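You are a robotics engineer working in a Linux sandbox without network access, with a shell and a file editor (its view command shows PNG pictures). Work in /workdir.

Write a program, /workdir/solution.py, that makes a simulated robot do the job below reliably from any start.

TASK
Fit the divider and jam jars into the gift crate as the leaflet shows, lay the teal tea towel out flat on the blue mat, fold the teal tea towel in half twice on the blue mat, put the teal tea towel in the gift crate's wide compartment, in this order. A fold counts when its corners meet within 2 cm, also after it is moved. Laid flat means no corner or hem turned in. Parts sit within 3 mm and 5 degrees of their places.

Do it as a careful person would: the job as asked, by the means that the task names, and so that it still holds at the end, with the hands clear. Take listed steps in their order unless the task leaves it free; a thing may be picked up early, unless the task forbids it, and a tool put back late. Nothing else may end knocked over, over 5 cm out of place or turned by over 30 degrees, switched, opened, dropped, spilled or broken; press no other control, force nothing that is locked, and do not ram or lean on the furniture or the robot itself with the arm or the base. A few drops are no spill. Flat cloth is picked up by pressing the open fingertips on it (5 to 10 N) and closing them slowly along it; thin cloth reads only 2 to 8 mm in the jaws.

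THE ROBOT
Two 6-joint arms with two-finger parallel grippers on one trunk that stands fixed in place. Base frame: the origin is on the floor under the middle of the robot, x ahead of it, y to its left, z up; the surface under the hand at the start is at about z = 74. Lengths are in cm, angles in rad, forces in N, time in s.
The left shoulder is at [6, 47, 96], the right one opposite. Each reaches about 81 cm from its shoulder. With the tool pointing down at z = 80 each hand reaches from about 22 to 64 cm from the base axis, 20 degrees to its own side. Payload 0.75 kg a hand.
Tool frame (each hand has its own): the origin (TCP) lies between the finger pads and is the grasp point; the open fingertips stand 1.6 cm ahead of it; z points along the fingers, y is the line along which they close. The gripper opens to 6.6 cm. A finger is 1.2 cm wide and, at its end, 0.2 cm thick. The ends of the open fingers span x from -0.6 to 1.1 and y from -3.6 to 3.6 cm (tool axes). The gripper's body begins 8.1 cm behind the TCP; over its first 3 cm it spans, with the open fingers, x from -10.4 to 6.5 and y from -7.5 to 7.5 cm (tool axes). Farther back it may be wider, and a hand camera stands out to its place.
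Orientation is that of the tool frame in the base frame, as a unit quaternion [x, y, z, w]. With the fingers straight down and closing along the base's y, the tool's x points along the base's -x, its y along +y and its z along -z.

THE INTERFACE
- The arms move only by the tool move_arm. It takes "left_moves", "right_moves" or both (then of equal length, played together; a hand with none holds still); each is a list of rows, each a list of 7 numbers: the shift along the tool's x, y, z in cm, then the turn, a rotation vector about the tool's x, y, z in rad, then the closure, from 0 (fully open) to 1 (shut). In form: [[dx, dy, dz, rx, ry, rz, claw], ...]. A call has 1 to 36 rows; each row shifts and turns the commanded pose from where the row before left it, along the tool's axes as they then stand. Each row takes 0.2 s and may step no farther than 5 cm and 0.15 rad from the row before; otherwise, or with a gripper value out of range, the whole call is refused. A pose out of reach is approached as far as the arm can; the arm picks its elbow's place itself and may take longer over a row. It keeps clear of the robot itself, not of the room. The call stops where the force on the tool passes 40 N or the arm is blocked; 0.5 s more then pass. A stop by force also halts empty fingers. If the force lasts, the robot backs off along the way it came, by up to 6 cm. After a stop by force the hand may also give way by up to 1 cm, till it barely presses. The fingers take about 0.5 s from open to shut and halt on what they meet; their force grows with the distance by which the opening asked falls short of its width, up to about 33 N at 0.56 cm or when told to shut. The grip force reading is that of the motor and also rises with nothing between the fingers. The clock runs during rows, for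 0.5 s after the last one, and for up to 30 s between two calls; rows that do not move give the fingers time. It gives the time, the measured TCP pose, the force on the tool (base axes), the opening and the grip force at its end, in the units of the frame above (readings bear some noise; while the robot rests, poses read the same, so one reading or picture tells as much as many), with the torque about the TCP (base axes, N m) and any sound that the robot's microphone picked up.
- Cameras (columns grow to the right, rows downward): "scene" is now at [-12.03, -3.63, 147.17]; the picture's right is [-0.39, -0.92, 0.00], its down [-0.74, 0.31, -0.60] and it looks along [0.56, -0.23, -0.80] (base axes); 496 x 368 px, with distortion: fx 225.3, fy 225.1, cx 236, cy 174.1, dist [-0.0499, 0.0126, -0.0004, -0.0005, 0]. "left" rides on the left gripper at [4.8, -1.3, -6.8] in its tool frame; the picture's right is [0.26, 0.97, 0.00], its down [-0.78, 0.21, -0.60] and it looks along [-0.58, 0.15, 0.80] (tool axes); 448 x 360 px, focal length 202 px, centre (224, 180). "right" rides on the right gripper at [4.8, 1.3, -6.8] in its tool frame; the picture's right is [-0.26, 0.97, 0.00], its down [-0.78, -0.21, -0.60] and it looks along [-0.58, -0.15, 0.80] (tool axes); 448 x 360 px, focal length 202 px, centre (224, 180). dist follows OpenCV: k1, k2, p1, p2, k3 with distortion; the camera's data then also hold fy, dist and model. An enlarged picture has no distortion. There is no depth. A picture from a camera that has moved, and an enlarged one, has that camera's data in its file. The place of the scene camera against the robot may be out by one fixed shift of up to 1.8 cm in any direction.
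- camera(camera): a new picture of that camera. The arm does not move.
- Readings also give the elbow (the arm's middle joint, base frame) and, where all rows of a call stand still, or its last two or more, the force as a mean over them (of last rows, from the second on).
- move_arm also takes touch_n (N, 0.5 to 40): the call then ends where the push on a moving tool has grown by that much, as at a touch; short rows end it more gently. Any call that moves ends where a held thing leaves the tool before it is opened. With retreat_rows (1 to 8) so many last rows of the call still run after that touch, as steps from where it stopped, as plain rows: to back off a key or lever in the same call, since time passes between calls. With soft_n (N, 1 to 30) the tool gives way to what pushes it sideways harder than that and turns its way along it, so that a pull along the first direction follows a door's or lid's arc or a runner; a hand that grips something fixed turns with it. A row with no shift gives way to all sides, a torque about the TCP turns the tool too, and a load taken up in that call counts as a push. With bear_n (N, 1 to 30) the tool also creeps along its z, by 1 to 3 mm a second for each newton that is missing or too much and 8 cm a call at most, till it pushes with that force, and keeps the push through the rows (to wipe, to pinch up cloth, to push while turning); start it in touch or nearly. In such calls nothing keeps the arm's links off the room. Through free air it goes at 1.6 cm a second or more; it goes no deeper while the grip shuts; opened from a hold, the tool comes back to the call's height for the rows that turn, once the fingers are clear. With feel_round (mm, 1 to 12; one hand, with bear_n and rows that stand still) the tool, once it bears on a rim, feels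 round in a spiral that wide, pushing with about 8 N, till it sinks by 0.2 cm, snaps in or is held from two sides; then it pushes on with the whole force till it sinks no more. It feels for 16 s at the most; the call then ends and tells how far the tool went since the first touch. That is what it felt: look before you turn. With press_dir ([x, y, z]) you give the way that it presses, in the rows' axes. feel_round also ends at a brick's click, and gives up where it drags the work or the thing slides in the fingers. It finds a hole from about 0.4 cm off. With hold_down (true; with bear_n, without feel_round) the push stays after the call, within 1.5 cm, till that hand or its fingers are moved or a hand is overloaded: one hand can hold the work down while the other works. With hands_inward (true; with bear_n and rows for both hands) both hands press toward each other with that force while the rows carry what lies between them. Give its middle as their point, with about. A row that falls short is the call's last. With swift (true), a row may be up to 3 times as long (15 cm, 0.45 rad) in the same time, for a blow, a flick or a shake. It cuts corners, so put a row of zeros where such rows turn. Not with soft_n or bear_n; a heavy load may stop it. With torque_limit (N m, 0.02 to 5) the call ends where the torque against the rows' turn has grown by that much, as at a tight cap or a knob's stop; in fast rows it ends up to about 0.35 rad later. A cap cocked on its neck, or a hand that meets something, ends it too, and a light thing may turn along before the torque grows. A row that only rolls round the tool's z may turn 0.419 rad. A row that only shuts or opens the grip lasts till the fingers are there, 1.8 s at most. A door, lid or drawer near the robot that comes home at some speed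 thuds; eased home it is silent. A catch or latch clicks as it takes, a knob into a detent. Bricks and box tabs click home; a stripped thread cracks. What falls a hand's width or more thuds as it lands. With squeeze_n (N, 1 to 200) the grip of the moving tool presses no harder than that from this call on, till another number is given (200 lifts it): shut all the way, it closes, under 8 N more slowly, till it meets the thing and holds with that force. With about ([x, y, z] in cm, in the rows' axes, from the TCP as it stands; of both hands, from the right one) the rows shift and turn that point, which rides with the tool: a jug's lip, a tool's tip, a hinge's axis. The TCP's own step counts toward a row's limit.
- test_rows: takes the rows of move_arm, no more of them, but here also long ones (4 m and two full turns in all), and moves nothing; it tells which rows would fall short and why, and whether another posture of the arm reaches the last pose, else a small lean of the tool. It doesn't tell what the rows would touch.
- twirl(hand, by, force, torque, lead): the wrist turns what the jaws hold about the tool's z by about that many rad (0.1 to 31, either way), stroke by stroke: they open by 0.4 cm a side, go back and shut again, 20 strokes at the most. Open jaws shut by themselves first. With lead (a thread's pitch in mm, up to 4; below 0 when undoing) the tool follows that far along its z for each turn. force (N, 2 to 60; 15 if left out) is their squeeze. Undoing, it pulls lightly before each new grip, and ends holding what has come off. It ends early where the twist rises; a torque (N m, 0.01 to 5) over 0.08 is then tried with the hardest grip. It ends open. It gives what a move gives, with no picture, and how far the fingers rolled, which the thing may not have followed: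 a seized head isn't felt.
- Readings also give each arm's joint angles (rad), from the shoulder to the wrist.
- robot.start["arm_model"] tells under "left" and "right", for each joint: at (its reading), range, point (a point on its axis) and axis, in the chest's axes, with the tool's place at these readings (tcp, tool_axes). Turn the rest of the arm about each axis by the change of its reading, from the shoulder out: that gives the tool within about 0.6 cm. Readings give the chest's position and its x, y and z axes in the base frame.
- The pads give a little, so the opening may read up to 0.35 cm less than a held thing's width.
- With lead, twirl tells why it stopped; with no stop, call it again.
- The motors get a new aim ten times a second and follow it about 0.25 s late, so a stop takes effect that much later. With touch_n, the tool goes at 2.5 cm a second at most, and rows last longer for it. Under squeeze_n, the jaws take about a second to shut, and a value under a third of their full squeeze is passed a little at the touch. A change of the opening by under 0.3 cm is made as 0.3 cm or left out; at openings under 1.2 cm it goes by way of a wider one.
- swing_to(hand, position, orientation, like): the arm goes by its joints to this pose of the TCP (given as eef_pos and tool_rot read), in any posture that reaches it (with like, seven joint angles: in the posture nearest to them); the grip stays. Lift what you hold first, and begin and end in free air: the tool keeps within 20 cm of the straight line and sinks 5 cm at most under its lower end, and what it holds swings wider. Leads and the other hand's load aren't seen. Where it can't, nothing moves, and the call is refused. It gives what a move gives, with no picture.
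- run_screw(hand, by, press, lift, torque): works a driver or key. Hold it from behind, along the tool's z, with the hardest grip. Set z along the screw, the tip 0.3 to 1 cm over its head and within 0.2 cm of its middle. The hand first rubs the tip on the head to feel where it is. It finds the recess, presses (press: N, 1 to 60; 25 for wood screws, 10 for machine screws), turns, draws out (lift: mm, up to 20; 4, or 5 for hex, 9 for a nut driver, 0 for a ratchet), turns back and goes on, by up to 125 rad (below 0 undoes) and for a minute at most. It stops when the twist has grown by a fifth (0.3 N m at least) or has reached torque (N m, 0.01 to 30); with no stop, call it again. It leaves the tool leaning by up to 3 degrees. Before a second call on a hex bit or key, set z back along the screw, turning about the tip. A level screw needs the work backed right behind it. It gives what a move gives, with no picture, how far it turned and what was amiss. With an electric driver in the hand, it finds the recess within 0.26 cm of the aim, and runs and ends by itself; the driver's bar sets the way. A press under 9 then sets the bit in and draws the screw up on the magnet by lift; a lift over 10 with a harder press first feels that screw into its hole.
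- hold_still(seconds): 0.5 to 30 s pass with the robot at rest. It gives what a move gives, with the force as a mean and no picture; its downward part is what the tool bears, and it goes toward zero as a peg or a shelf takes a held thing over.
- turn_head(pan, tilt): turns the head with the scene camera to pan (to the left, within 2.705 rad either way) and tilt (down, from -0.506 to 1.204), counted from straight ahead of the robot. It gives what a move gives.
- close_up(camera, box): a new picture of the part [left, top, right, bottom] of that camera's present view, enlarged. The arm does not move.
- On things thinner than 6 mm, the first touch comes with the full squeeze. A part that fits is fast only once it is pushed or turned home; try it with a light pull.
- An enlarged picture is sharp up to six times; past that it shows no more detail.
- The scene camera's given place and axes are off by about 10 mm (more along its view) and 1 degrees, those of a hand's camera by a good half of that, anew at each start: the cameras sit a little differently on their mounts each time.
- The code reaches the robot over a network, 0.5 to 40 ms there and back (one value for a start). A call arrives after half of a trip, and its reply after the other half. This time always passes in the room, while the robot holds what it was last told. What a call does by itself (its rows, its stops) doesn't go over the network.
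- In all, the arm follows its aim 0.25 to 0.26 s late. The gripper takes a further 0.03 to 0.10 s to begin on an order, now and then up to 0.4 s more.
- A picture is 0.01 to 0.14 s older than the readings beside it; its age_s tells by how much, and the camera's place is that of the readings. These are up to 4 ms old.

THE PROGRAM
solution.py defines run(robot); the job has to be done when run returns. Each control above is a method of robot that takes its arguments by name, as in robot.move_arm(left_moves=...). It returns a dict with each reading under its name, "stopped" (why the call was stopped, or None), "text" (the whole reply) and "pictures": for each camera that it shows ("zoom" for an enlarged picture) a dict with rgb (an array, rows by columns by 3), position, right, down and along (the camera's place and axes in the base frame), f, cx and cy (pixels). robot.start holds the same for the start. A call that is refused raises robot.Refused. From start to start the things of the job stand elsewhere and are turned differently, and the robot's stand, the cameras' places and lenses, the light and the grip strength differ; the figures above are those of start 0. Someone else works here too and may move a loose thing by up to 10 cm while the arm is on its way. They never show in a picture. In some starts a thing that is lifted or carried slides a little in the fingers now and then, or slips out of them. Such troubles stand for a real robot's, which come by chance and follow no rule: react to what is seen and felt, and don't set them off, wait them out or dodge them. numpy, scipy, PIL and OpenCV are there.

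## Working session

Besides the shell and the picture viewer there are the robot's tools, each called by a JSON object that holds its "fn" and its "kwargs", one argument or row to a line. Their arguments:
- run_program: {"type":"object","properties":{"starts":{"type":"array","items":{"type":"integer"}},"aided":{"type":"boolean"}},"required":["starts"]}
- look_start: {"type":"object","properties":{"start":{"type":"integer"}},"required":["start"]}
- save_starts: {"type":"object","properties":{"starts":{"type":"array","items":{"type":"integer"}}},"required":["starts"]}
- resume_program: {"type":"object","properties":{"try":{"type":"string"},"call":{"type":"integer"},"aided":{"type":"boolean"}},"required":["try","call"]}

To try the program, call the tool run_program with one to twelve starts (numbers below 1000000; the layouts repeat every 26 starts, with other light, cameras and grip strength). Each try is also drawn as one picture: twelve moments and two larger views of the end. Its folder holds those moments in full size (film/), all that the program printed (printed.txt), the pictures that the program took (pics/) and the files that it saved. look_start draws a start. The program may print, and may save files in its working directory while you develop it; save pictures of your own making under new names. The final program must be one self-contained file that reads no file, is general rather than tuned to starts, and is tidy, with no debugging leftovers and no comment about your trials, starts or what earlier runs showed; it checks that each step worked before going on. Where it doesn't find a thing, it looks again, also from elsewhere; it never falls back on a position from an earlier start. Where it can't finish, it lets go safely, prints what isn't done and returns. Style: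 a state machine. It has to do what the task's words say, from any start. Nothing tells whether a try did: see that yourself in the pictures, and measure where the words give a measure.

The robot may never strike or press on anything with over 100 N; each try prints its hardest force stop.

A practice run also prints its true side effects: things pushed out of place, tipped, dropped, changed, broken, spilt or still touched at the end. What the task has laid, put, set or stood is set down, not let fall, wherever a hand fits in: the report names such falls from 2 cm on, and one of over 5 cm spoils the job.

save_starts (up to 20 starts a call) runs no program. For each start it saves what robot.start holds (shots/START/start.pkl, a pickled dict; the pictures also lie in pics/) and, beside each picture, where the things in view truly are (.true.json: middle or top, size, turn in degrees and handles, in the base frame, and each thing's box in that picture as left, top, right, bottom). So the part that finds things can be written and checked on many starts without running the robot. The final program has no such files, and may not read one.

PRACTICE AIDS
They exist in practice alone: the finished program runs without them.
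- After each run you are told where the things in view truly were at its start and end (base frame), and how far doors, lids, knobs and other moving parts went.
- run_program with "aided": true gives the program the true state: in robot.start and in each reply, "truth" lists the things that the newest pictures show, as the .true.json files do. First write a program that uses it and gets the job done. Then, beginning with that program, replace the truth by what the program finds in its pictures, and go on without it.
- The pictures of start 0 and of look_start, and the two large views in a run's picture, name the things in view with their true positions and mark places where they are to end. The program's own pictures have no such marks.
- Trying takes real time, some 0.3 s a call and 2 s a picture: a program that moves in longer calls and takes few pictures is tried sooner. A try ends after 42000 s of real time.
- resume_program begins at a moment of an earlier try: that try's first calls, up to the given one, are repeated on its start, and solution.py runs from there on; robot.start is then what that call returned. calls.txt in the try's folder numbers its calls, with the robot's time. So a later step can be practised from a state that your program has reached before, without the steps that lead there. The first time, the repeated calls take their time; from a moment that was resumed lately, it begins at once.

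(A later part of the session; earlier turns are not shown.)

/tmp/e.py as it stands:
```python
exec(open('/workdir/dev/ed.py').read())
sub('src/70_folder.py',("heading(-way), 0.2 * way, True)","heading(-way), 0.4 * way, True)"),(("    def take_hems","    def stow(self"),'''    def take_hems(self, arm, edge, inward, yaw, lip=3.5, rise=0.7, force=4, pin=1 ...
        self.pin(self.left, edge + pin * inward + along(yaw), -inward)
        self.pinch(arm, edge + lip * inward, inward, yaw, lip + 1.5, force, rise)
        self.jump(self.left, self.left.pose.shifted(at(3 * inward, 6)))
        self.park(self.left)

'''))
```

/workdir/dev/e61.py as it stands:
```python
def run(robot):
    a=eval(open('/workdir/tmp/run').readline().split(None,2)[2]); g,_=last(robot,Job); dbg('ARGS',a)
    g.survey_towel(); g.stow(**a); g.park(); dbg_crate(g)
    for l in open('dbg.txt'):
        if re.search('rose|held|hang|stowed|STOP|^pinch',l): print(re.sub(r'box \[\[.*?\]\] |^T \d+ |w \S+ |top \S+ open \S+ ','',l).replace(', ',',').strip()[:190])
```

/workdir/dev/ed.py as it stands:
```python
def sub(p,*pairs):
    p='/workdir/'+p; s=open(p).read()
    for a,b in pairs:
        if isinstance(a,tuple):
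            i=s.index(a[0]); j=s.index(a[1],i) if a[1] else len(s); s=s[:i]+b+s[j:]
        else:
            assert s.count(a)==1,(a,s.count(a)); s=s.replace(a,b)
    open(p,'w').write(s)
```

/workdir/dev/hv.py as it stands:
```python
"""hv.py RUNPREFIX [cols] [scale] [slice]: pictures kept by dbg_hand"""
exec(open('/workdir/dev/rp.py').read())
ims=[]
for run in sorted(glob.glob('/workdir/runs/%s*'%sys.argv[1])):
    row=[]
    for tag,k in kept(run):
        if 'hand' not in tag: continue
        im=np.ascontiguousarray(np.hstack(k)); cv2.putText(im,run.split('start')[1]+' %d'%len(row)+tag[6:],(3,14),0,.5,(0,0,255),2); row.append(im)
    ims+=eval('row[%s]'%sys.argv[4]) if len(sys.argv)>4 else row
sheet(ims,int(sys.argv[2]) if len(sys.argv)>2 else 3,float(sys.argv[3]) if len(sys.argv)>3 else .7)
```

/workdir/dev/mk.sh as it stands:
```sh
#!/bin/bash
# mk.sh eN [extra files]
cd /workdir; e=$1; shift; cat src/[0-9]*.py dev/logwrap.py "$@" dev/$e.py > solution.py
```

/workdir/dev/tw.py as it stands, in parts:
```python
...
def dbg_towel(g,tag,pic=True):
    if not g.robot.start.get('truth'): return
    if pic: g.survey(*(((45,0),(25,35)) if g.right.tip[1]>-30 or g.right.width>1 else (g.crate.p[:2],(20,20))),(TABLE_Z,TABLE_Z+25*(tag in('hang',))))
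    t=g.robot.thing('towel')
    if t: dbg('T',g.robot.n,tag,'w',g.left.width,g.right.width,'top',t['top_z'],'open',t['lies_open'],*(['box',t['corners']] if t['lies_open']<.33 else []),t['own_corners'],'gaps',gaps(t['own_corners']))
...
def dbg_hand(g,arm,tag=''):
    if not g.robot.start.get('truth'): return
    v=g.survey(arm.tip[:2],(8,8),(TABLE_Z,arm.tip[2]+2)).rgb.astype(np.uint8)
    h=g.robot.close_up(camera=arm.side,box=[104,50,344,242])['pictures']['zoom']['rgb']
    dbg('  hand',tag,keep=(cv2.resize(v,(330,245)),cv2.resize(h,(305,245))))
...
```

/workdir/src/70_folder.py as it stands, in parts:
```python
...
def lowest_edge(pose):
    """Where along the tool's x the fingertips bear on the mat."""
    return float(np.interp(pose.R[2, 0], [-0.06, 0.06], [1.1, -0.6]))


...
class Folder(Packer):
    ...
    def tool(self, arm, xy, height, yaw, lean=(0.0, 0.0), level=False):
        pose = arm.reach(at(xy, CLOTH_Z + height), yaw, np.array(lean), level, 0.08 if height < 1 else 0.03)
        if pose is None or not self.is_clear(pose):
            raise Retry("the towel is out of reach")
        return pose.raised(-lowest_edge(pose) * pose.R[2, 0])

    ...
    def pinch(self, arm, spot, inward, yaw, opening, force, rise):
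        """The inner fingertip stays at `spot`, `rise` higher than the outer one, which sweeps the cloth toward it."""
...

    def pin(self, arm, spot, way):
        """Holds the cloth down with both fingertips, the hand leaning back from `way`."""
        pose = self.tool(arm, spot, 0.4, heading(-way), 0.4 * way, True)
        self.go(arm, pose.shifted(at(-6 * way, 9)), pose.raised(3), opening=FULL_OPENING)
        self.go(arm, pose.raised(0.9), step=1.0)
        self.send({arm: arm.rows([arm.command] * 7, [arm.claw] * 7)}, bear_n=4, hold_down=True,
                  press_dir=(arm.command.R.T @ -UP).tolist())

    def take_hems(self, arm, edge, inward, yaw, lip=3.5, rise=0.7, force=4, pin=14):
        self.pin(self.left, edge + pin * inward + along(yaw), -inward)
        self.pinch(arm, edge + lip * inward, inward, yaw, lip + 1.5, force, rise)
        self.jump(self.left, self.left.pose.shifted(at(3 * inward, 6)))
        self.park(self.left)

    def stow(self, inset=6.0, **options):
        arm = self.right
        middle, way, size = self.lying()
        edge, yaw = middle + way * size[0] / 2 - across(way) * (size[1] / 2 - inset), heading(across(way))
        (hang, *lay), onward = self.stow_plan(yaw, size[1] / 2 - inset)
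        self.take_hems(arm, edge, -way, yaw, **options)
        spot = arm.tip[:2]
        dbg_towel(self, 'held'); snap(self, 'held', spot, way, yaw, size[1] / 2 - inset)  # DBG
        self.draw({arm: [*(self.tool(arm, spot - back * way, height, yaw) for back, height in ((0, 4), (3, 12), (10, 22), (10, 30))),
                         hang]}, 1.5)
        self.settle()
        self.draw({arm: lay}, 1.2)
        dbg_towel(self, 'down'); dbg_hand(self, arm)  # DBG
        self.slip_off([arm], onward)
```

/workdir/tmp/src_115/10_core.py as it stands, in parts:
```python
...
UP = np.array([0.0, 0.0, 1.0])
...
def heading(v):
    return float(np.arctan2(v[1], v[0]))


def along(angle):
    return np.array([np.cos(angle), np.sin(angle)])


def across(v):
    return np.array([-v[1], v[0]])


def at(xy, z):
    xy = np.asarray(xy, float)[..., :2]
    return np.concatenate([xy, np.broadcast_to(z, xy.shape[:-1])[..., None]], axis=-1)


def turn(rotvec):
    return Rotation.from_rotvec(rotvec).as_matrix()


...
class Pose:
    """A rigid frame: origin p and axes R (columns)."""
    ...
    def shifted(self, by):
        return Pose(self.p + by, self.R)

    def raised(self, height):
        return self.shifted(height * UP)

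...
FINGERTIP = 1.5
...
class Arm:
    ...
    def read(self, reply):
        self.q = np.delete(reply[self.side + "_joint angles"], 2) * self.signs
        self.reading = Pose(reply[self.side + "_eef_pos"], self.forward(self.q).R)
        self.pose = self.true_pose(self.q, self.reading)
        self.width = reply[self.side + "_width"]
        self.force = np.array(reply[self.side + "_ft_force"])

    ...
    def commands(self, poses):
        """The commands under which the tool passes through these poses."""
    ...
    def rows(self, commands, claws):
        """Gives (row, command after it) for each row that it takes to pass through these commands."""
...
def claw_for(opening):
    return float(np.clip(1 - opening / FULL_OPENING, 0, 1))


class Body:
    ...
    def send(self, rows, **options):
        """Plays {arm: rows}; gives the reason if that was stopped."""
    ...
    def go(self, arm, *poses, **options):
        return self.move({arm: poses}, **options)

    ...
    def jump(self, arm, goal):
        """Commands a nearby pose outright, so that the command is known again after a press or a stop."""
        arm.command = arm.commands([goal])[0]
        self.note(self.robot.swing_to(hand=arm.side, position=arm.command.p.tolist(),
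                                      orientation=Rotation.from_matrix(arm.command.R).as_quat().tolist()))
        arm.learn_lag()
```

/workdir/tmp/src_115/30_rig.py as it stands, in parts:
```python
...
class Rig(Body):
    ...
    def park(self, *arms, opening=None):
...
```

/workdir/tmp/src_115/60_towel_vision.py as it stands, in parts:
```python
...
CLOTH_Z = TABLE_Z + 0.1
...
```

{"fn": "resume_program", "kwargs": {
  "try": "115_start16",
  "call": 266,
  "aided": true
}}

```text
start 16: the program ran to its end; ended at 461 s after 29 calls; force stops 0; side effects: none; picture: runs/150_start16/film.png
truly, at the start (base frame, cm): crate divider middle [47.0, -41.7, 77.0], turned -99.0 degrees; strawberry jam jar middle [49.7, -54.1, 78.0], turned -99.0 degrees; quince jam jar middle [54.9, -48.3, 78.0], turned -99.0 degrees; gooseberry jam jar middle [40.8, -52.7, 78.0], turned -99.0 degrees; rhubarb jam jar middle [37.5, -45.7, 78.0], turned -99.0 degrees; blackberry jam jar middle [46.2, -47.0, 78.0], turned -99.0 degrees; teal tea towel middle [42.2, 23.7, 75.5], its own corners [[54.1, 9.9, 74.1], [63.2, 24.4, 74.1], [23.0, 20.7, 74.1], [32.5, 12.0, 74.1]], 37% lying open; blue mat top [40.0, -2.0, 74.0], turned -90.0 degrees; gift crate's wide compartment top [46.1, -47.7, 74.6], turned -99.0 degrees; gift crate middle [46.6, -44.2, 76.1], turned -99.0 degrees
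truly, at the end (base frame, cm): crate divider middle [47.6, -36.5, 77.0], turned -98.0 degrees; strawberry jam jar middle [37.9, -31.4, 78.0], turned -98.0 degrees; quince jam jar middle [42.9, -32.2, 78.0], turned -99.0 degrees; gooseberry jam jar middle [48.2, -33.1, 78.0], turned -99.0 degrees; rhubarb jam jar middle [53.3, -33.8, 78.0], turned -98.0 degrees; blackberry jam jar middle [58.6, -34.6, 78.0], turned -98.0 degrees; teal tea towel middle [44.6, -48.3, 75.1], its own corners [[55.1, -56.2, 75.2], [55.1, -56.4, 75.0], [54.6, -57.1, 74.8], [54.9, -56.8, 74.7]], 25% lying open; blue mat top [40.0, -2.0, 74.0], turned -90.0 degrees; gift crate's wide compartment top [46.1, -47.5, 74.6], turned -98.0 degrees; gift crate middle [46.6, -44.0, 76.1], turned -98.0 degrees
pinch right 0.41 [0.19 0.79 0.74] lean 0.14
held 0.4 [[30.9,-0.9,78.2],[30.3,-1.8,77.1],[30.0,-3.4,75.6],[30.3,-4.1,75.1]] gaps [1.5,0.9,4.5,2.2,3.7,3.0]
SNAP held call 15
hang 0.4 [[29.7,-52.1,106.9],[30.5,-52.6,106.7],[30.8,-53.4,106.1],[33.0,-53.4,105.3]] gaps [1.0,2.3,3.9,1.0,1.9,3.0]
stowed 2.48 [[55.1,-56.2,75.2],[55.1,-56.4,75.0],[54.6,-57.1,74.8],[54.9,-56.8,74.7]] gaps [0.3,0.4,0.8,0.9,1.1,0.5]
```

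{"fn": "resume_program", "kwargs": {
  "try": "115_start16",
  "call": 266,
  "aided": true
}}

```text
start 16: the program ran to its end; ended at 460 s after 29 calls; force stops 0; side effects: none; picture: runs/151_start16/film.png
truly, at the start (base frame, cm): crate divider middle [47.0, -41.7, 77.0], turned -99.0 degrees; strawberry jam jar middle [49.7, -54.1, 78.0], turned -99.0 degrees; quince jam jar middle [54.9, -48.3, 78.0], turned -99.0 degrees; gooseberry jam jar middle [40.8, -52.7, 78.0], turned -99.0 degrees; rhubarb jam jar middle [37.5, -45.7, 78.0], turned -99.0 degrees; blackberry jam jar middle [46.2, -47.0, 78.0], turned -99.0 degrees; teal tea towel middle [42.2, 23.7, 75.5], its own corners [[54.1, 9.9, 74.1], [63.2, 24.4, 74.1], [23.0, 20.7, 74.1], [32.5, 12.0, 74.1]], 37% lying open; blue mat top [40.0, -2.0, 74.0], turned -90.0 degrees; gift crate's wide compartment top [46.1, -47.7, 74.6], turned -99.0 degrees; gift crate middle [46.6, -44.2, 76.1], turned -99.0 degrees
truly, at the end (base frame, cm): crate divider middle [47.6, -36.5, 77.0], turned -98.0 degrees; strawberry jam jar middle [37.9, -31.4, 78.0], turned -98.0 degrees; quince jam jar middle [42.9, -32.2, 78.0], turned -99.0 degrees; gooseberry jam jar middle [48.2, -33.1, 78.0], turned -99.0 degrees; rhubarb jam jar middle [53.3, -33.8, 78.0], turned -98.0 degrees; blackberry jam jar middle [58.6, -34.6, 78.0], turned -98.0 degrees; teal tea towel middle [45.4, -48.3, 75.3], its own corners [[56.1, -56.0, 76.5], [54.4, -55.5, 76.1], [55.7, -56.0, 74.8], [55.7, -55.7, 74.7]], 23% lying open; blue mat top [40.0, -2.0, 74.0], turned -90.0 degrees; gift crate's wide compartment top [46.1, -47.5, 74.6], turned -98.0 degrees; gift crate middle [46.6, -44.0, 76.1], turned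 -98.0 degrees
pinch right 0.41 [0.02 0.15 0.51] lean 0.08
held 0.4 [[31.1,0.7,78.5],[31.3,0.3,77.4],[31.1,-2.9,76.5],[32.2,-3.6,75.2]] gaps [1.2,1.8,5.5,3.3,4.1,4.6]
SNAP held call 15
hang 0.41 [[30.1,-52.2,107.8],[29.7,-51.3,105.3],[32.9,-52.4,106.1],[34.2,-52.1,104.9]] gaps [2.7,1.8,5.0,3.5,3.3,4.6]
stowed 2.55 [[56.1,-56.0,76.5],[54.4,-55.5,76.1],[55.7,-56.0,74.8],[55.7,-55.7,74.7]] gaps [1.8,0.3,1.9,1.9,1.7,1.9]
```

```bash
cd /workdir && python3 dev/hv.py '15[01]_*' 3 0.85
```

```text
(no output)
```

View /workdir/tmp/m.png

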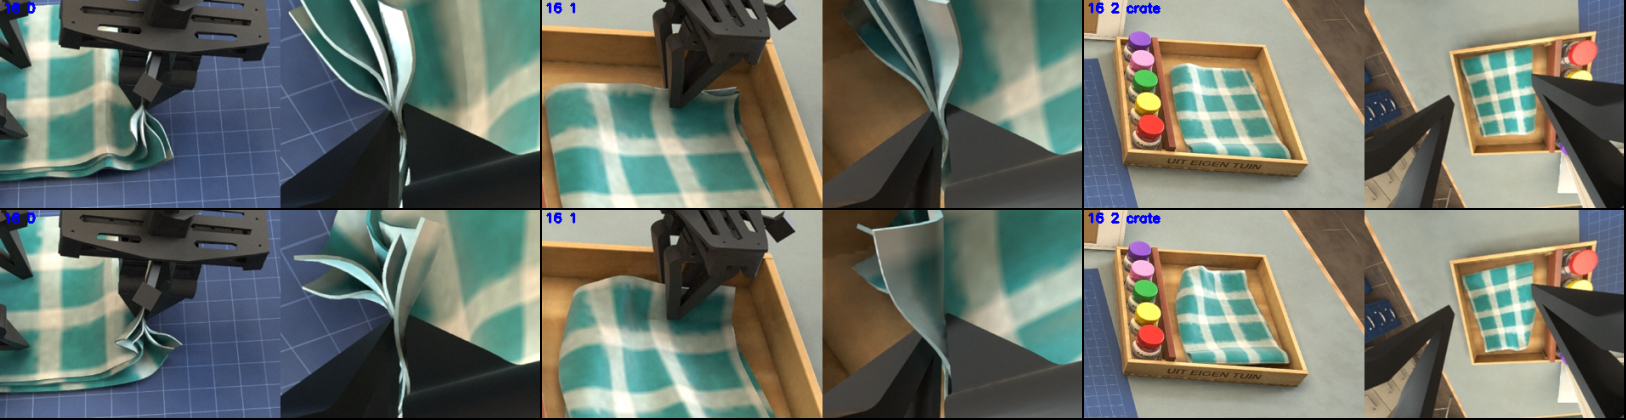

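```bash
cd /workdir && sed -i "s/'rose|held|hang|stowed|STOP|^pinch'/'T.*(held|hang|stowed|local)|STOP'/" dev/e61.py && cat > tmp/run <<'E'
115_start16 266 dict(inset=5,rise=.9)
115_start16 266 dict(inset=5,lip=3)
115_start9 351 dict(inset=5.5)
115_start9 351 dict(inset=5,rise=.9)
E
bash dev/mk.sh e61 dev/tw.py
```

```text
(no output)
```

{"fn": "resume_program", "kwargs": {
  "try": "115_start16",
  "call": 266,
  "aided": true
}}

```text
start 16: the program ran to its end; ended at 461 s after 29 calls; force stops 0; side effects: none; picture: runs/152_start16/film.png
truly, at the start (base frame, cm): crate divider middle [47.0, -41.7, 77.0], turned -99.0 degrees; strawberry jam jar middle [49.7, -54.1, 78.0], turned -99.0 degrees; quince jam jar middle [54.9, -48.3, 78.0], turned -99.0 degrees; gooseberry jam jar middle [40.8, -52.7, 78.0], turned -99.0 degrees; rhubarb jam jar middle [37.5, -45.7, 78.0], turned -99.0 degrees; blackberry jam jar middle [46.2, -47.0, 78.0], turned -99.0 degrees; teal tea towel middle [42.2, 23.7, 75.5], its own corners [[54.1, 9.9, 74.1], [63.2, 24.4, 74.1], [23.0, 20.7, 74.1], [32.5, 12.0, 74.1]], 37% lying open; blue mat top [40.0, -2.0, 74.0], turned -90.0 degrees; gift crate's wide compartment top [46.1, -47.7, 74.6], turned -99.0 degrees; gift crate middle [46.6, -44.2, 76.1], turned -99.0 degrees
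truly, at the end (base frame, cm): crate divider middle [47.6, -36.5, 77.0], turned -98.0 degrees; strawberry jam jar middle [37.9, -31.4, 78.0], turned -98.0 degrees; quince jam jar middle [42.9, -32.2, 78.0], turned -99.0 degrees; gooseberry jam jar middle [48.2, -33.1, 78.0], turned -99.0 degrees; rhubarb jam jar middle [53.3, -33.8, 78.0], turned -98.0 degrees; blackberry jam jar middle [58.6, -34.6, 78.0], turned -98.0 degrees; teal tea towel middle [44.0, -48.7, 75.5], its own corners [[54.6, -55.9, 75.8], [54.4, -55.8, 75.4], [54.7, -56.3, 74.9], [54.6, -56.2, 74.7]], 22% lying open; blue mat top [40.0, -2.0, 74.0], turned -90.0 degrees; gift crate's wide compartment top [46.1, -47.5, 74.6], turned -98.0 degrees; gift crate middle [46.6, -44.0, 76.1], turned -98.0 degrees
held 0.41 [[31.1,-1.8,77.9],[30.6,-1.8,76.0],[30.6,-3.4,75.7],[31.2,-4.2,75.0]] gaps [2.0,1.2,3.8,1.6,2.8,2.7]
hang 0.4 [[30.7,-52.3,107.0],[31.4,-52.7,105.6],[32.5,-53.4,105.2],[33.6,-53.0,104.9]] gaps [1.6,1.2,3.6,1.4,2.8,2.3]
stowed 2.55 [[54.6,-55.9,75.8],[54.4,-55.8,75.4],[54.7,-56.3,74.9],[54.6,-56.2,74.7]] gaps [0.5,0.2,1.1,0.8,1.0,0.8]
T local [[10.4,10.6,1.8],[10.3,10.4,1.4],[10.7,10.7,0.9],[10.7,10.6,0.7],[-3.8,-11.4,0.7],[12.9,-11.5,1.6],[10.7,10.7,0.9],[0.3,8.7,1.2]]
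```

{"fn": "resume_program", "kwargs": {
  "try": "115_start16",
  "call": 266,
  "aided": true
}}

```text
start 16: the program ran to its end; ended at 461 s after 29 calls; force stops 0; side effects: none; picture: runs/153_start16/film.png
truly, at the start (base frame, cm): crate divider middle [47.0, -41.7, 77.0], turned -99.0 degrees; strawberry jam jar middle [49.7, -54.1, 78.0], turned -99.0 degrees; quince jam jar middle [54.9, -48.3, 78.0], turned -99.0 degrees; gooseberry jam jar middle [40.8, -52.7, 78.0], turned -99.0 degrees; rhubarb jam jar middle [37.5, -45.7, 78.0], turned -99.0 degrees; blackberry jam jar middle [46.2, -47.0, 78.0], turned -99.0 degrees; teal tea towel middle [42.2, 23.7, 75.5], its own corners [[54.1, 9.9, 74.1], [63.2, 24.4, 74.1], [23.0, 20.7, 74.1], [32.5, 12.0, 74.1]], 37% lying open; blue mat top [40.0, -2.0, 74.0], turned -90.0 degrees; gift crate's wide compartment top [46.1, -47.7, 74.6], turned -99.0 degrees; gift crate middle [46.6, -44.2, 76.1], turned -99.0 degrees
truly, at the end (base frame, cm): crate divider middle [47.6, -36.5, 77.0], turned -98.0 degrees; strawberry jam jar middle [37.9, -31.4, 78.0], turned -98.0 degrees; quince jam jar middle [42.9, -32.2, 78.0], turned -99.0 degrees; gooseberry jam jar middle [48.2, -33.1, 78.0], turned -99.0 degrees; rhubarb jam jar middle [53.3, -33.8, 78.0], turned -98.0 degrees; blackberry jam jar middle [58.6, -34.6, 78.0], turned -98.0 degrees; teal tea towel middle [44.4, -48.5, 75.0], its own corners [[55.2, -56.3, 75.1], [54.8, -56.6, 75.1], [54.5, -57.3, 74.8], [54.6, -57.2, 74.7]], 26% lying open; blue mat top [40.0, -2.0, 74.0], turned -90.0 degrees; gift crate's wide compartment top [46.1, -47.5, 74.6], turned -98.0 degrees; gift crate middle [46.6, -44.0, 76.1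], turned -98.0 degrees
held 0.4 [[30.7,-2.4,77.7],[30.2,-2.8,76.4],[29.6,-3.5,75.6],[30.0,-4.0,75.3]] gaps [1.4,0.7,3.0,1.2,2.6,1.6]
hang 0.4 [[30.2,-52.4,106.7],[31.2,-52.9,105.8],[31.7,-53.8,105.0],[32.7,-53.5,105.1]] gaps [1.4,1.0,3.2,1.3,2.7,1.8]
stowed 2.48 [[55.2,-56.3,75.1],[54.8,-56.6,75.1],[54.5,-57.3,74.8],[54.6,-57.2,74.7]] gaps [0.5,0.2,1.2,0.8,1.3,0.7]
T local [[10.7,11.2,1.1],[11.0,10.9,1.1],[11.8,10.7,0.8],[11.6,10.8,0.7],[-3.2,-12.5,2.1],[13.4,-11.1,2.3],[11.6,10.8,0.7],[-5.3,9.5,1.0]]
```

{"fn": "resume_program", "kwargs": {
  "try": "115_start9",
  "call": 351,
  "aided": true
}}

```text
start 9: the program ran to its end; ended at 548 s after 29 calls; force stops 0; side effects: none; picture: runs/154_start9/film.png
truly, at the start (base frame, cm): crate divider middle [49.2, -46.9, 77.0], turned 24.0 degrees; strawberry jam jar middle [58.2, -38.0, 78.0], turned 24.0 degrees; quince jam jar middle [50.5, -36.7, 78.0], turned 24.0 degrees; gooseberry jam jar middle [61.8, -46.2, 78.0], turned 24.0 degrees; rhubarb jam jar middle [57.6, -52.8, 78.0], turned 24.0 degrees; blackberry jam jar middle [54.1, -44.8, 78.0], turned 24.0 degrees; teal tea towel middle [41.4, 19.9, 75.4], its own corners [[53.7, 6.3, 74.1], [62.3, 21.1, 74.1], [22.2, 16.3, 74.1], [31.5, 7.5, 74.1]], 37% lying open; blue mat top [45.0, -7.0, 74.0], turned -90.0 degrees; gift crate's wide compartment top [54.8, -44.5, 74.6], turned 24.0 degrees; gift crate middle [51.5, -45.9, 76.1], turned 24.0 degrees
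truly, at the end (base frame, cm): crate divider middle [44.5, -49.1, 77.0], turned 24.0 degrees; strawberry jam jar middle [45.5, -60.1, 78.0], turned 24.0 degrees; quince jam jar middle [43.3, -55.5, 78.0], turned 28.0 degrees; gooseberry jam jar middle [41.2, -50.6, 78.0], turned 24.0 degrees; rhubarb jam jar middle [39.1, -45.6, 78.0], turned 24.0 degrees; blackberry jam jar middle [36.8, -40.9, 78.0], turned 27.0 degrees; teal tea towel middle [51.9, -42.8, 76.1], its own corners [[51.9, -57.7, 77.6], [52.0, -56.0, 76.8], [52.6, -56.4, 74.7], [43.4, -34.6, 78.5]], 27% lying open; blue mat top [45.0, -7.0, 74.0], turned -90.0 degrees; gift crate's wide compartment top [54.6, -44.5, 74.6], turned 24.0 degrees; gift crate middle [51.4, -46.0, 76.1], turned 24.0 degrees; jam gift leaflet middle [83.7, -27.0, 87.3], turned -93.0 degrees
held 0.38 [[31.4,-2.1,78.0],[31.3,-1.0,76.5],[31.2,-3.9,75.5],[31.5,-4.4,74.8]] gaps [1.9,0.9,3.9,3.1,3.1,3.8]
hang 0.32 [[42.3,-33.1,106.5],[42.3,-34.5,104.4],[42.9,-36.8,103.3],[39.8,-32.7,80.4]] gaps [2.5,2.6,4.9]
stowed 2.52 [[51.9,-57.7,77.6],[52.0,-56.0,76.8],[52.6,-56.4,74.7],[43.4,-34.6,78.5]] gaps [1.9,2.2,3.3]
T local [[-4.1,-11.0,3.6],[-3.3,-9.5,2.8],[-2.9,-10.1,0.7],[-2.5,13.6,4.5],[11.5,11.2,2.6],[-6.8,14.3,5.2],[-4.1,-11.0,3.6],[6.7,-10.6,1.9]]
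```

{"fn": "resume_program", "kwargs": {
  "try": "115_start9",
  "call": 351,
  "aided": true
}}

```text
start 9: the program ran to its end; ended at 549 s after 29 calls; force stops 0; side effects: none; picture: runs/155_start9/film.png
truly, at the start (base frame, cm): crate divider middle [49.2, -46.9, 77.0], turned 24.0 degrees; strawberry jam jar middle [58.2, -38.0, 78.0], turned 24.0 degrees; quince jam jar middle [50.5, -36.7, 78.0], turned 24.0 degrees; gooseberry jam jar middle [61.8, -46.2, 78.0], turned 24.0 degrees; rhubarb jam jar middle [57.6, -52.8, 78.0], turned 24.0 degrees; blackberry jam jar middle [54.1, -44.8, 78.0], turned 24.0 degrees; teal tea towel middle [41.4, 19.9, 75.4], its own corners [[53.7, 6.3, 74.1], [62.3, 21.1, 74.1], [22.2, 16.3, 74.1], [31.5, 7.5, 74.1]], 37% lying open; blue mat top [45.0, -7.0, 74.0], turned -90.0 degrees; gift crate's wide compartment top [54.8, -44.5, 74.6], turned 24.0 degrees; gift crate middle [51.5, -45.9, 76.1], turned 24.0 degrees
truly, at the end (base frame, cm): crate divider middle [44.5, -49.1, 77.0], turned 24.0 degrees; strawberry jam jar middle [45.5, -60.1, 78.0], turned 24.0 degrees; quince jam jar middle [43.3, -55.5, 78.0], turned 28.0 degrees; gooseberry jam jar middle [41.2, -50.6, 78.0], turned 24.0 degrees; rhubarb jam jar middle [39.1, -45.6, 78.0], turned 24.0 degrees; blackberry jam jar middle [36.8, -40.9, 78.0], turned 27.0 degrees; teal tea towel middle [51.0, -42.1, 76.6], its own corners [[51.6, -56.8, 76.8], [51.6, -55.4, 75.3], [50.4, -53.5, 74.7], [55.7, -39.3, 74.7]], 18% lying open; blue mat top [45.0, -7.0, 74.0], turned -90.0 degrees; gift crate's wide compartment top [54.6, -44.5, 74.6], turned 24.0 degrees; gift crate middle [51.4, -46.0, 76.1], turned 24.0 degrees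; jam gift leaflet middle [83.7, -27.0, 87.3], turned -93.0 degrees
held 0.32 [[31.1,-0.9,78.0],[31.1,-2.2,75.4],[30.7,-3.0,75.7],[31.0,-3.9,74.3]] gaps [2.9,1.7,4.8,0.9,3.1,2.0]
hang 0.32 [[41.7,-33.6,106.3],[42.5,-35.1,103.8],[42.3,-36.1,101.9],[57.6,-33.8,80.5]] gaps [3.0,2.2,5.1]
stowed 2.55 [[51.6,-56.8,76.8],[51.6,-55.4,75.3],[50.4,-53.5,74.7],[55.7,-39.3,74.7]] gaps [2.1,2.3,4.1]
T local [[-4.0,-10.1,2.8],[-3.4,-8.8,1.3],[-3.7,-6.6,0.7],[6.8,4.3,0.7],[5.8,14.6,4.3],[-4.4,13.2,2.2],[-4.0,-10.1,2.8],[3.2,-8.3,1.7]]
```

```bash
cd /workdir; python3 dev/hv.py '15[2-5]_*' 6 0.52
```

```text
(no output)
```

View /workdir/tmp/m.png

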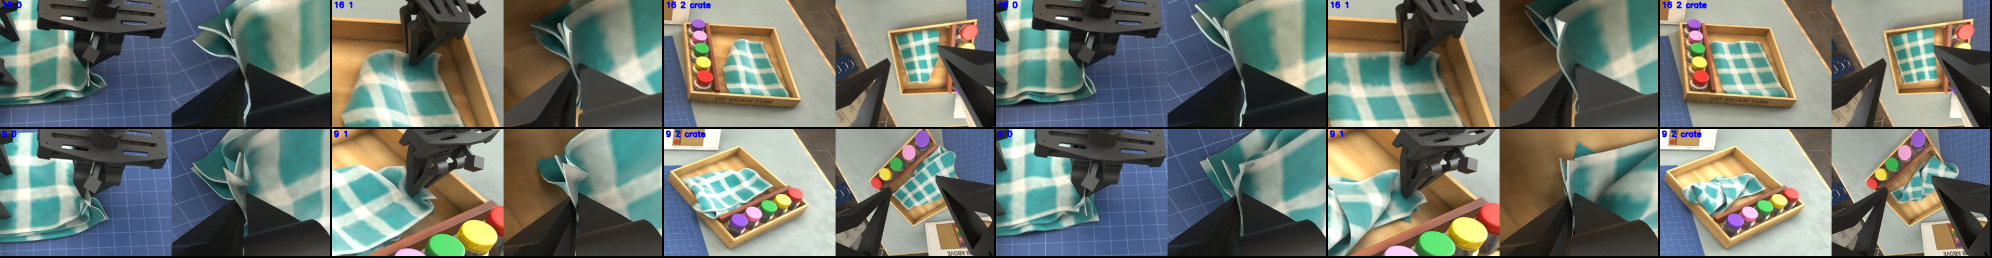

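```bash
cd /workdir && for d in runs/115_*; do echo $d $(ls -tr --time-style=+%T -l $d | awk 'NR==2{print $6}') $(ls -t --time-style=+%T -l $d | awk 'NR==2{print $6}'); done; cat > /tmp/e.py <<'E'
exec(open('/workdir/dev/ed.py').read())
sub('src/70_folder.py',(("    def take_hems","    def stow(self"),'''    def take_hems(self, arm, edge, inward, yaw, lip=3.0, rise=0.6, force=4, pin=14, keys=()):
        self.pin(self.left, edge + pin * inward + along(yaw), -inward)
        self.pinch(arm, edge + lip * inward, inward, yaw, lip + 1.5, force, rise)
        upright = self.tool(arm, edge + lip * inward, 0, yaw, level=True)

        def pose(depth, height, roll, width):
            R = turn(np.cross(at(inward, 0), UP) * roll) @ upright.R
            outer = at(edge + depth * inward, CLOTH_Z + height - lowest_edge(upright) * R[2, 0])
            return Pose(outer + at(inward * np.cos(roll), np.sin(roll)) * width / 2 - FINGERTIP * R[:, 2], R)

        for a, b in zip(((lip, 1.5, 0.2, 0), *keys), keys):
            dbg_towel(self, 'held', False)  # DBG
            part = [*np.linspace(a, b, 6)[1:], b]
            self.send({arm: arm.rows(arm.commands([pose(*key) for key in part]), [claw_for(key[3]) for key in part])})
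            dbg_hand(self, arm)  # DBG
        self.jump(self.left, self.left.pose.shifted(at(3 * inward, 6)))
        self.park(self.left)

'''))
E
python3 /tmp/e.py
cat > tmp/run <<'E'
115_start9 351 dict(inset=6,keys=((4.5,3,.2,0),(4.8,2,.2,0),(4.8,.6,.35,3),(4.8,1.2,.35,0)))
115_start9 351 dict(inset=6,rise=.45,keys=((2,2.5,.7,0),(3,1.8,.7,0),(4.2,.4,.7,3),(4.2,.6,.7,0)))
E
bash dev/mk.sh e61 dev/tw.py
```

```text
runs/115_start10 00:00:00 08:08:31
runs/115_start16 00:00:00 08:14:15
runs/115_start6 00:00:00 08:17:03
runs/115_start9 00:00:00 08:14:42
```

{"fn": "resume_program", "kwargs": {
  "try": "115_start9",
  "call": 351,
  "aided": true
}}

```text
start 9: the program ran to its end; ended at 555 s after 41 calls; force stops 0; side effects: none; picture: runs/156_start9/film.png
truly, at the start (base frame, cm): crate divider middle [49.2, -46.9, 77.0], turned 24.0 degrees; strawberry jam jar middle [58.2, -38.0, 78.0], turned 24.0 degrees; quince jam jar middle [50.5, -36.7, 78.0], turned 24.0 degrees; gooseberry jam jar middle [61.8, -46.2, 78.0], turned 24.0 degrees; rhubarb jam jar middle [57.6, -52.8, 78.0], turned 24.0 degrees; blackberry jam jar middle [54.1, -44.8, 78.0], turned 24.0 degrees; teal tea towel middle [41.4, 19.9, 75.4], its own corners [[53.7, 6.3, 74.1], [62.3, 21.1, 74.1], [22.2, 16.3, 74.1], [31.5, 7.5, 74.1]], 37% lying open; blue mat top [45.0, -7.0, 74.0], turned -90.0 degrees; gift crate's wide compartment top [54.8, -44.5, 74.6], turned 24.0 degrees; gift crate middle [51.5, -45.9, 76.1], turned 24.0 degrees
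truly, at the end (base frame, cm): crate divider middle [44.5, -49.1, 77.0], turned 24.0 degrees; strawberry jam jar middle [45.5, -60.1, 78.0], turned 24.0 degrees; quince jam jar middle [43.3, -55.5, 78.0], turned 28.0 degrees; gooseberry jam jar middle [41.2, -50.6, 78.0], turned 24.0 degrees; rhubarb jam jar middle [39.1, -45.6, 78.0], turned 24.0 degrees; blackberry jam jar middle [36.8, -40.9, 78.0], turned 27.0 degrees; teal tea towel middle [52.5, -42.9, 75.8], its own corners [[52.1, -57.7, 74.9], [52.0, -57.6, 74.8], [51.6, -54.8, 74.7], [43.5, -36.5, 77.3]], 25% lying open; blue mat top [45.0, -7.0, 74.0], turned -90.0 degrees; gift crate's wide compartment top [54.6, -44.5, 74.6], turned 24.0 degrees; gift crate middle [51.4, -46.0, 76.1], turned 24.0 degrees; jam gift leaflet middle [83.7, -27.0, 87.3], turned -93.0 degrees
held 0.32 [[30.4,-3.9,76.5],[31.3,-4.6,75.2],[30.5,-3.9,74.3],[30.5,-4.0,74.1]] gaps [1.7,0.2,2.4,1.4,2.2,1.5]
held 0.32 [[30.5,-2.7,77.9],[31.1,-3.3,76.7],[30.3,-3.5,76.1],[30.3,-4.3,74.1]] gaps [1.5,2.2,4.1,1.0,2.0,2.9]
held 0.32 [[30.5,-2.2,77.1],[30.9,-2.6,75.9],[30.3,-3.1,76.0],[30.3,-4.3,74.1]] gaps [1.3,2.2,3.7,0.8,1.4,2.5]
held 3.04 [[30.0,-1.5,76.2],[30.0,-1.2,75.8],[30.6,-1.5,76.0],[30.3,-4.3,74.1]] gaps [0.5,3.4,3.5,0.7,0.6,3.5]
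held 0.35 [[30.3,-2.5,77.1],[30.2,-2.2,76.7],[31.0,-1.8,76.0],[30.2,-4.6,74.1]] gaps [0.5,3.5,3.7,1.1,1.5,3.5]
hang 0.35 [[41.5,-34.6,107.2],[41.9,-35.4,106.6],[42.4,-34.5,101.5],[38.6,-31.1,81.1]] gaps [1.1,5.2,5.8]
stowed 2.48 [[52.1,-57.7,74.9],[52.0,-57.6,74.8],[51.6,-54.8,74.7],[43.5,-36.5,77.3]] gaps [0.2,2.8,2.9]
T local [[-3.9,-11.1,0.9],[-3.9,-10.9,0.8],[-3.2,-8.2,0.7],[-3.2,11.8,3.3],[12.9,10.5,2.3],[-5.9,14.5,4.6],[-3.9,-11.1,0.9],[4.6,-10.7,1.1]]
```

{"fn": "resume_program", "kwargs": {
  "try": "115_start9",
  "call": 351,
  "aided": true
}}

```text
start 9: the program ran to its end; ended at 557 s after 41 calls; force stops 0; side effects: none; picture: runs/157_start9/film.png
truly, at the start (base frame, cm): crate divider middle [49.2, -46.9, 77.0], turned 24.0 degrees; strawberry jam jar middle [58.2, -38.0, 78.0], turned 24.0 degrees; quince jam jar middle [50.5, -36.7, 78.0], turned 24.0 degrees; gooseberry jam jar middle [61.8, -46.2, 78.0], turned 24.0 degrees; rhubarb jam jar middle [57.6, -52.8, 78.0], turned 24.0 degrees; blackberry jam jar middle [54.1, -44.8, 78.0], turned 24.0 degrees; teal tea towel middle [41.4, 19.9, 75.4], its own corners [[53.7, 6.3, 74.1], [62.3, 21.1, 74.1], [22.2, 16.3, 74.1], [31.5, 7.5, 74.1]], 37% lying open; blue mat top [45.0, -7.0, 74.0], turned -90.0 degrees; gift crate's wide compartment top [54.8, -44.5, 74.6], turned 24.0 degrees; gift crate middle [51.5, -45.9, 76.1], turned 24.0 degrees
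truly, at the end (base frame, cm): crate divider middle [44.5, -49.1, 77.0], turned 24.0 degrees; strawberry jam jar middle [45.5, -60.1, 78.0], turned 24.0 degrees; quince jam jar middle [43.3, -55.5, 78.0], turned 28.0 degrees; gooseberry jam jar middle [41.2, -50.6, 78.0], turned 24.0 degrees; rhubarb jam jar middle [39.1, -45.6, 78.0], turned 24.0 degrees; blackberry jam jar middle [36.8, -40.9, 78.0], turned 27.0 degrees; teal tea towel middle [54.4, -43.7, 75.6], its own corners [[51.4, -56.5, 74.9], [51.1, -56.8, 74.7], [49.9, -55.6, 74.7], [50.6, -52.4, 74.7]], 24% lying open; blue mat top [45.0, -7.0, 74.0], turned -90.0 degrees; gift crate's wide compartment top [54.6, -44.5, 74.6], turned 24.0 degrees; gift crate middle [51.4, -46.0, 76.1], turned 24.0 degrees; jam gift leaflet middle [83.7, -27.0, 87.3], turned -93.0 degrees
held 0.53 [[30.6,-3.6,77.0],[30.6,-4.1,76.1],[30.0,-4.2,74.2],[30.1,-4.3,74.1]] gaps [1.0,0.2,3.0,2.0,2.9,2.1]
held 0.32 [[30.7,-4.4,78.3],[30.3,-5.2,76.5],[29.5,-4.7,75.0],[29.5,-4.7,74.1]] gaps [2.0,0.9,4.4,1.8,3.5,2.6]
held 0.32 [[31.0,-4.6,76.8],[31.0,-5.0,75.7],[29.8,-4.7,75.0],[29.6,-4.6,74.1]] gaps [1.2,0.9,3.0,1.4,2.2,2.2]
held 2.97 [[30.9,-4.3,75.7],[30.7,-4.4,74.9],[30.2,-4.3,74.3],[29.7,-4.3,74.1]] gaps [0.8,0.5,2.0,0.8,1.6,1.3]
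held 0.66 [[30.6,-3.2,75.8],[30.4,-3.2,74.6],[30.2,-3.3,74.3],[29.4,-3.2,74.1]] gaps [1.2,0.8,2.1,0.4,1.6,1.1]
hang 0.32 [[41.6,-35.0,105.7],[41.4,-35.3,105.6],[40.7,-34.8,103.4],[40.0,-32.1,83.3]] gaps [0.4,2.4,2.5]
stowed 2.55 [[51.4,-56.5,74.9],[51.1,-56.8,74.7],[49.9,-55.6,74.7],[50.6,-52.4,74.7]] gaps [0.5,3.3,4.2,1.7,1.8,4.4]
T local [[-4.0,-9.7,0.9],[-4.4,-9.9,0.7],[-5.1,-8.3,0.7],[-3.1,-5.6,0.7],[13.0,8.6,4.2],[-3.1,13.0,1.5],[-4.4,-9.9,0.7],[11.1,-11.6,0.7]]
```

```bash
cd /workdir; python3 dev/hv.py '15[67]_*' 4 0.78
```

```text
(no output)
```

View /workdir/tmp/m.png

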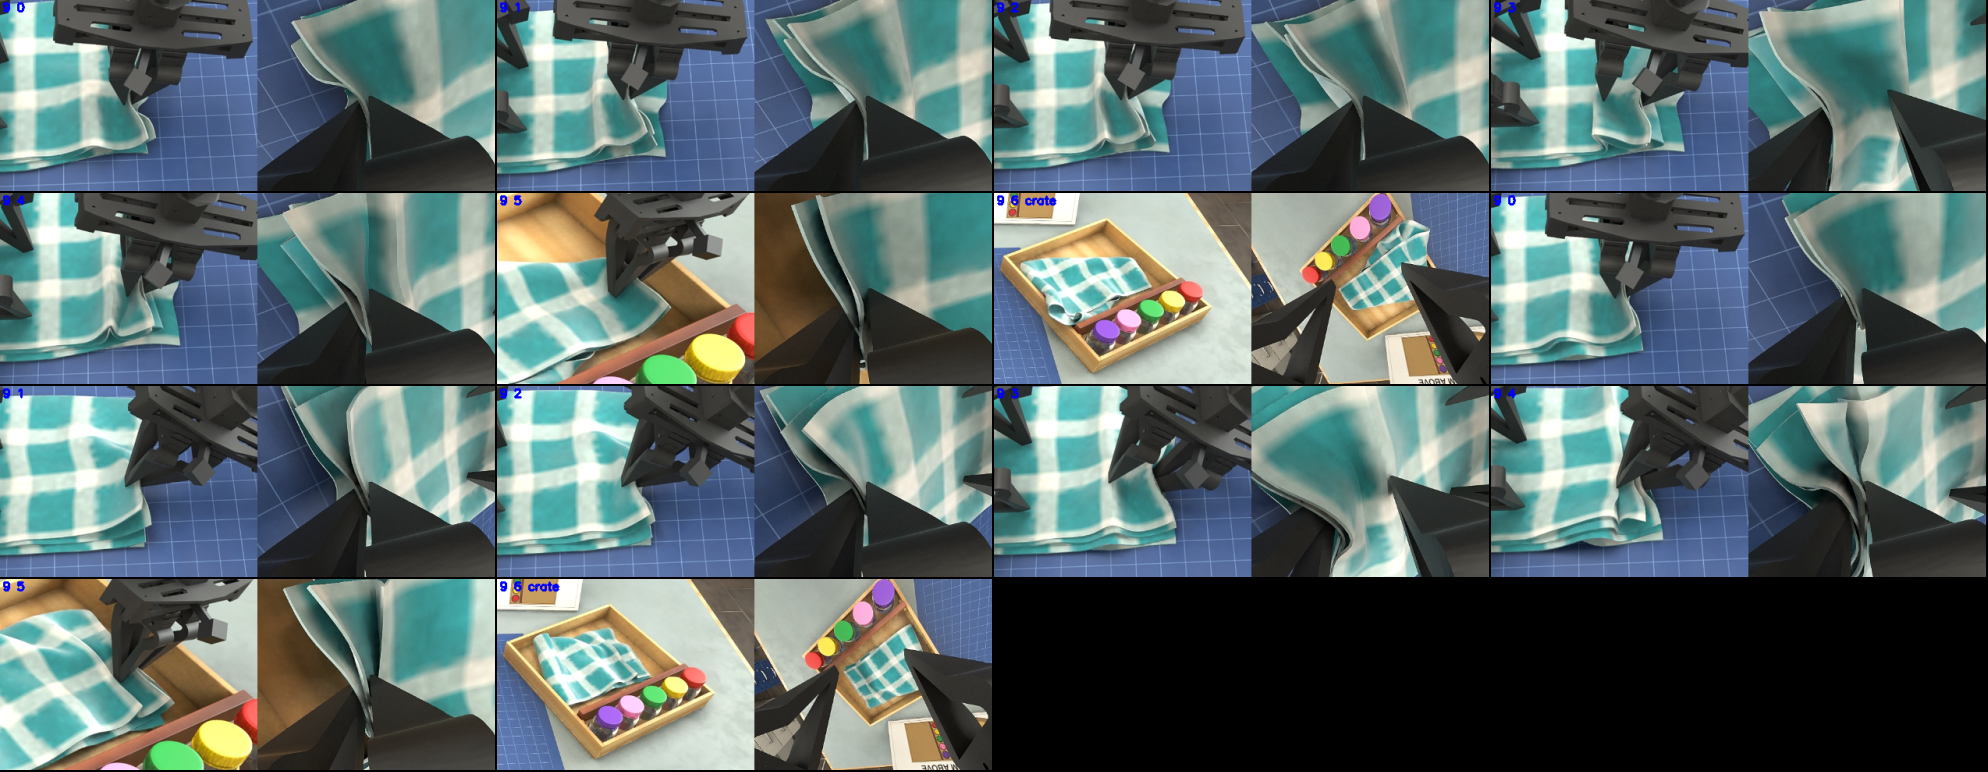

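```bash
cd /workdir && grep -h -E '^pinch|rect|T 3 see' runs/15[4-7]*/dbg.txt | cut -c1-260 | sed 's/box \[\[[^a-z]*\]\] \[\[/[[/' | sort | uniq; cat > /tmp/e.py <<'E'
exec(open('/workdir/dev/ed.py').read())
sub('src/70_folder.py',(("    def pin(","        self.send({arm: arm.rows([arm.command] * 7"),'''    def pin(self, arm, spot, way):
        """Holds the cloth down with the shut fingertips, the hand leaning back from `way`."""
        pose = self.tool(arm, spot, 0.7, heading(across(way)), 0.8 * way, True)
        self.go(arm, pose.shifted(at(-6 * way, 9)), pose.raised(3), opening=0)
        self.go(arm, pose.raised(0.9), step=1.0)
'''),("pin=14, keys","pin=5.2, keys"),("edge + pin * inward + along(yaw), -inward","edge + (lip + pin) * inward, -inward"))
E
python3 /tmp/e.py
sed -i "s/|STOP'/|STOP|^pinch'/" dev/e61.py
cat > tmp/run <<'E'
115_start9 351 dict(inset=6.5,lip=4,rise=.7)
115_start9 351 dict(inset=6.5,lip=5,rise=.8)
E
bash dev/mk.sh e61 dev/tw.py
```

```text
  rect [37.72  6.11] 1.58 [22.71 17.37] flaw 0.59
  rect [37.72  6.11] 1.58 [22.72 17.37] flaw 0.61
T 3 see w 2.45 2.48 top 75.7 open 0.26 [[30.2, -5.2, 74.6], [30.4, -5.5, 74.5], [29.3, -4.6, 74.3], [29.2, -4.7, 74.1]] gaps [0.4, 0.2, 1.2, 1.4, 1.1, 1.5]
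pinch right 0.32 [ 0.04 -0.1   0.54] lean 0.13
pinch right 0.35 [-0.23  0.32  0.94] lean 0.18
pinch right 0.38 [-0.08  0.19  0.66] lean 0.14
pinch right 0.84 [ 0.24 -0.26  0.41] lean 0.10
```

{"fn": "resume_program", "kwargs": {
  "try": "115_start9",
  "call": 351,
  "aided": true
}}

```text
start 9: the program crashed; ended at 512 s after 10 calls; force stops 0; side effects: jc towel is still touched; picture: runs/158_start9/film.png
truly, at the start (base frame, cm): crate divider middle [49.2, -46.9, 77.0], turned 24.0 degrees; strawberry jam jar middle [58.2, -38.0, 78.0], turned 24.0 degrees; quince jam jar middle [50.5, -36.7, 78.0], turned 24.0 degrees; gooseberry jam jar middle [61.8, -46.2, 78.0], turned 24.0 degrees; rhubarb jam jar middle [57.6, -52.8, 78.0], turned 24.0 degrees; blackberry jam jar middle [54.1, -44.8, 78.0], turned 24.0 degrees; teal tea towel middle [41.4, 19.9, 75.4], its own corners [[53.7, 6.3, 74.1], [62.3, 21.1, 74.1], [22.2, 16.3, 74.1], [31.5, 7.5, 74.1]], 37% lying open; blue mat top [45.0, -7.0, 74.0], turned -90.0 degrees; gift crate's wide compartment top [54.8, -44.5, 74.6], turned 24.0 degrees; gift crate middle [51.5, -45.9, 76.1], turned 24.0 degrees
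truly, at the end (base frame, cm): crate divider middle [44.5, -49.1, 77.0], turned 24.0 degrees; quince jam jar middle [43.3, -55.5, 78.0], turned 28.0 degrees; gooseberry jam jar middle [41.2, -50.6, 78.0], turned 24.0 degrees; rhubarb jam jar middle [39.1, -45.6, 78.0], turned 24.0 degrees; blackberry jam jar middle [36.8, -40.9, 78.0], turned 27.0 degrees; teal tea towel middle [37.6, 6.1, 74.6], its own corners [[32.5, -3.4, 76.2], [31.8, -3.1, 75.6], [31.2, -3.7, 74.3], [31.3, -3.9, 74.1]], 23% lying open; blue mat top [45.0, -7.0, 74.0], turned -90.0 degrees
Traceback (most recent call last):
  File "solution.py", line 1772, in run
    g.survey_towel(); g.stow(**a); g.park(); dbg_crate(g)
                      ~~~~~~^^^^^
  File "solution.py", line 1579, in stow
    self.take_hems(arm, edge, -way, yaw, **options)
    ~~~~~~~~~~~~~~^^^^^^^^^^^^^^^^^^^^^^^^^^^^^^^^^
  File "solution.py", line 1558, in take_hems
    self.pinch(arm, edge + lip * inward, inward, yaw, lip + 1.5, force, rise)
    ~~~~~~~~~~^^^^^^^^^^^^^^^^^^^^^^^^^^^^^^^^^^^^^^^^^^^^^^^^^^^^^^^^^^^^^^^
  File "solution.py", line 1332, in pinch
    self.close_on(poses_at, opening, force)
    ~~~~~~~~~~~~~^^^^^^^^^^^^^^^^^^^^^^^^^^
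  File "solution.py", line 1321, in close_on
    self.stroke([poses_at(width) for width in openings], openings, force)
    ~~~~~~~~~~~^^^^^^^^^^^^^^^^^^^^^^^^^^^^^^^^^^^^^^^^^^^^^^^^^^^^^^^^^^
  File "solution.py", line 1315, in stroke
    self.jump(arm, then[arm] if then else pose.raised(1.5))
    ~~~~~~~~~^^^^^^^^^^^^^^^^^^^^^^^^^^^^^^^^^^^^^^^^^^^^^^
  File "solution.py", line 320, in jump
    self.note(self.robot.swing_to(hand=arm.side, position=arm.command.p.tolist(),
              ~~~~~~~~~~~~~~~~~~~^^^^^^^^^^^^^^^^^^^^^^^^^^^^^^^^^^^^^^^^^^^^^^^^
  File "solution.py", line 1687, in f
    t = _tm.time(); s.n += 1; r = getattr(s.r, name)(**k); s.truth = r.get('truth')
                                  ~~~~~~~~~~~~~~~~~~^^^^^
Refused: it found no way there; nothing moved
```

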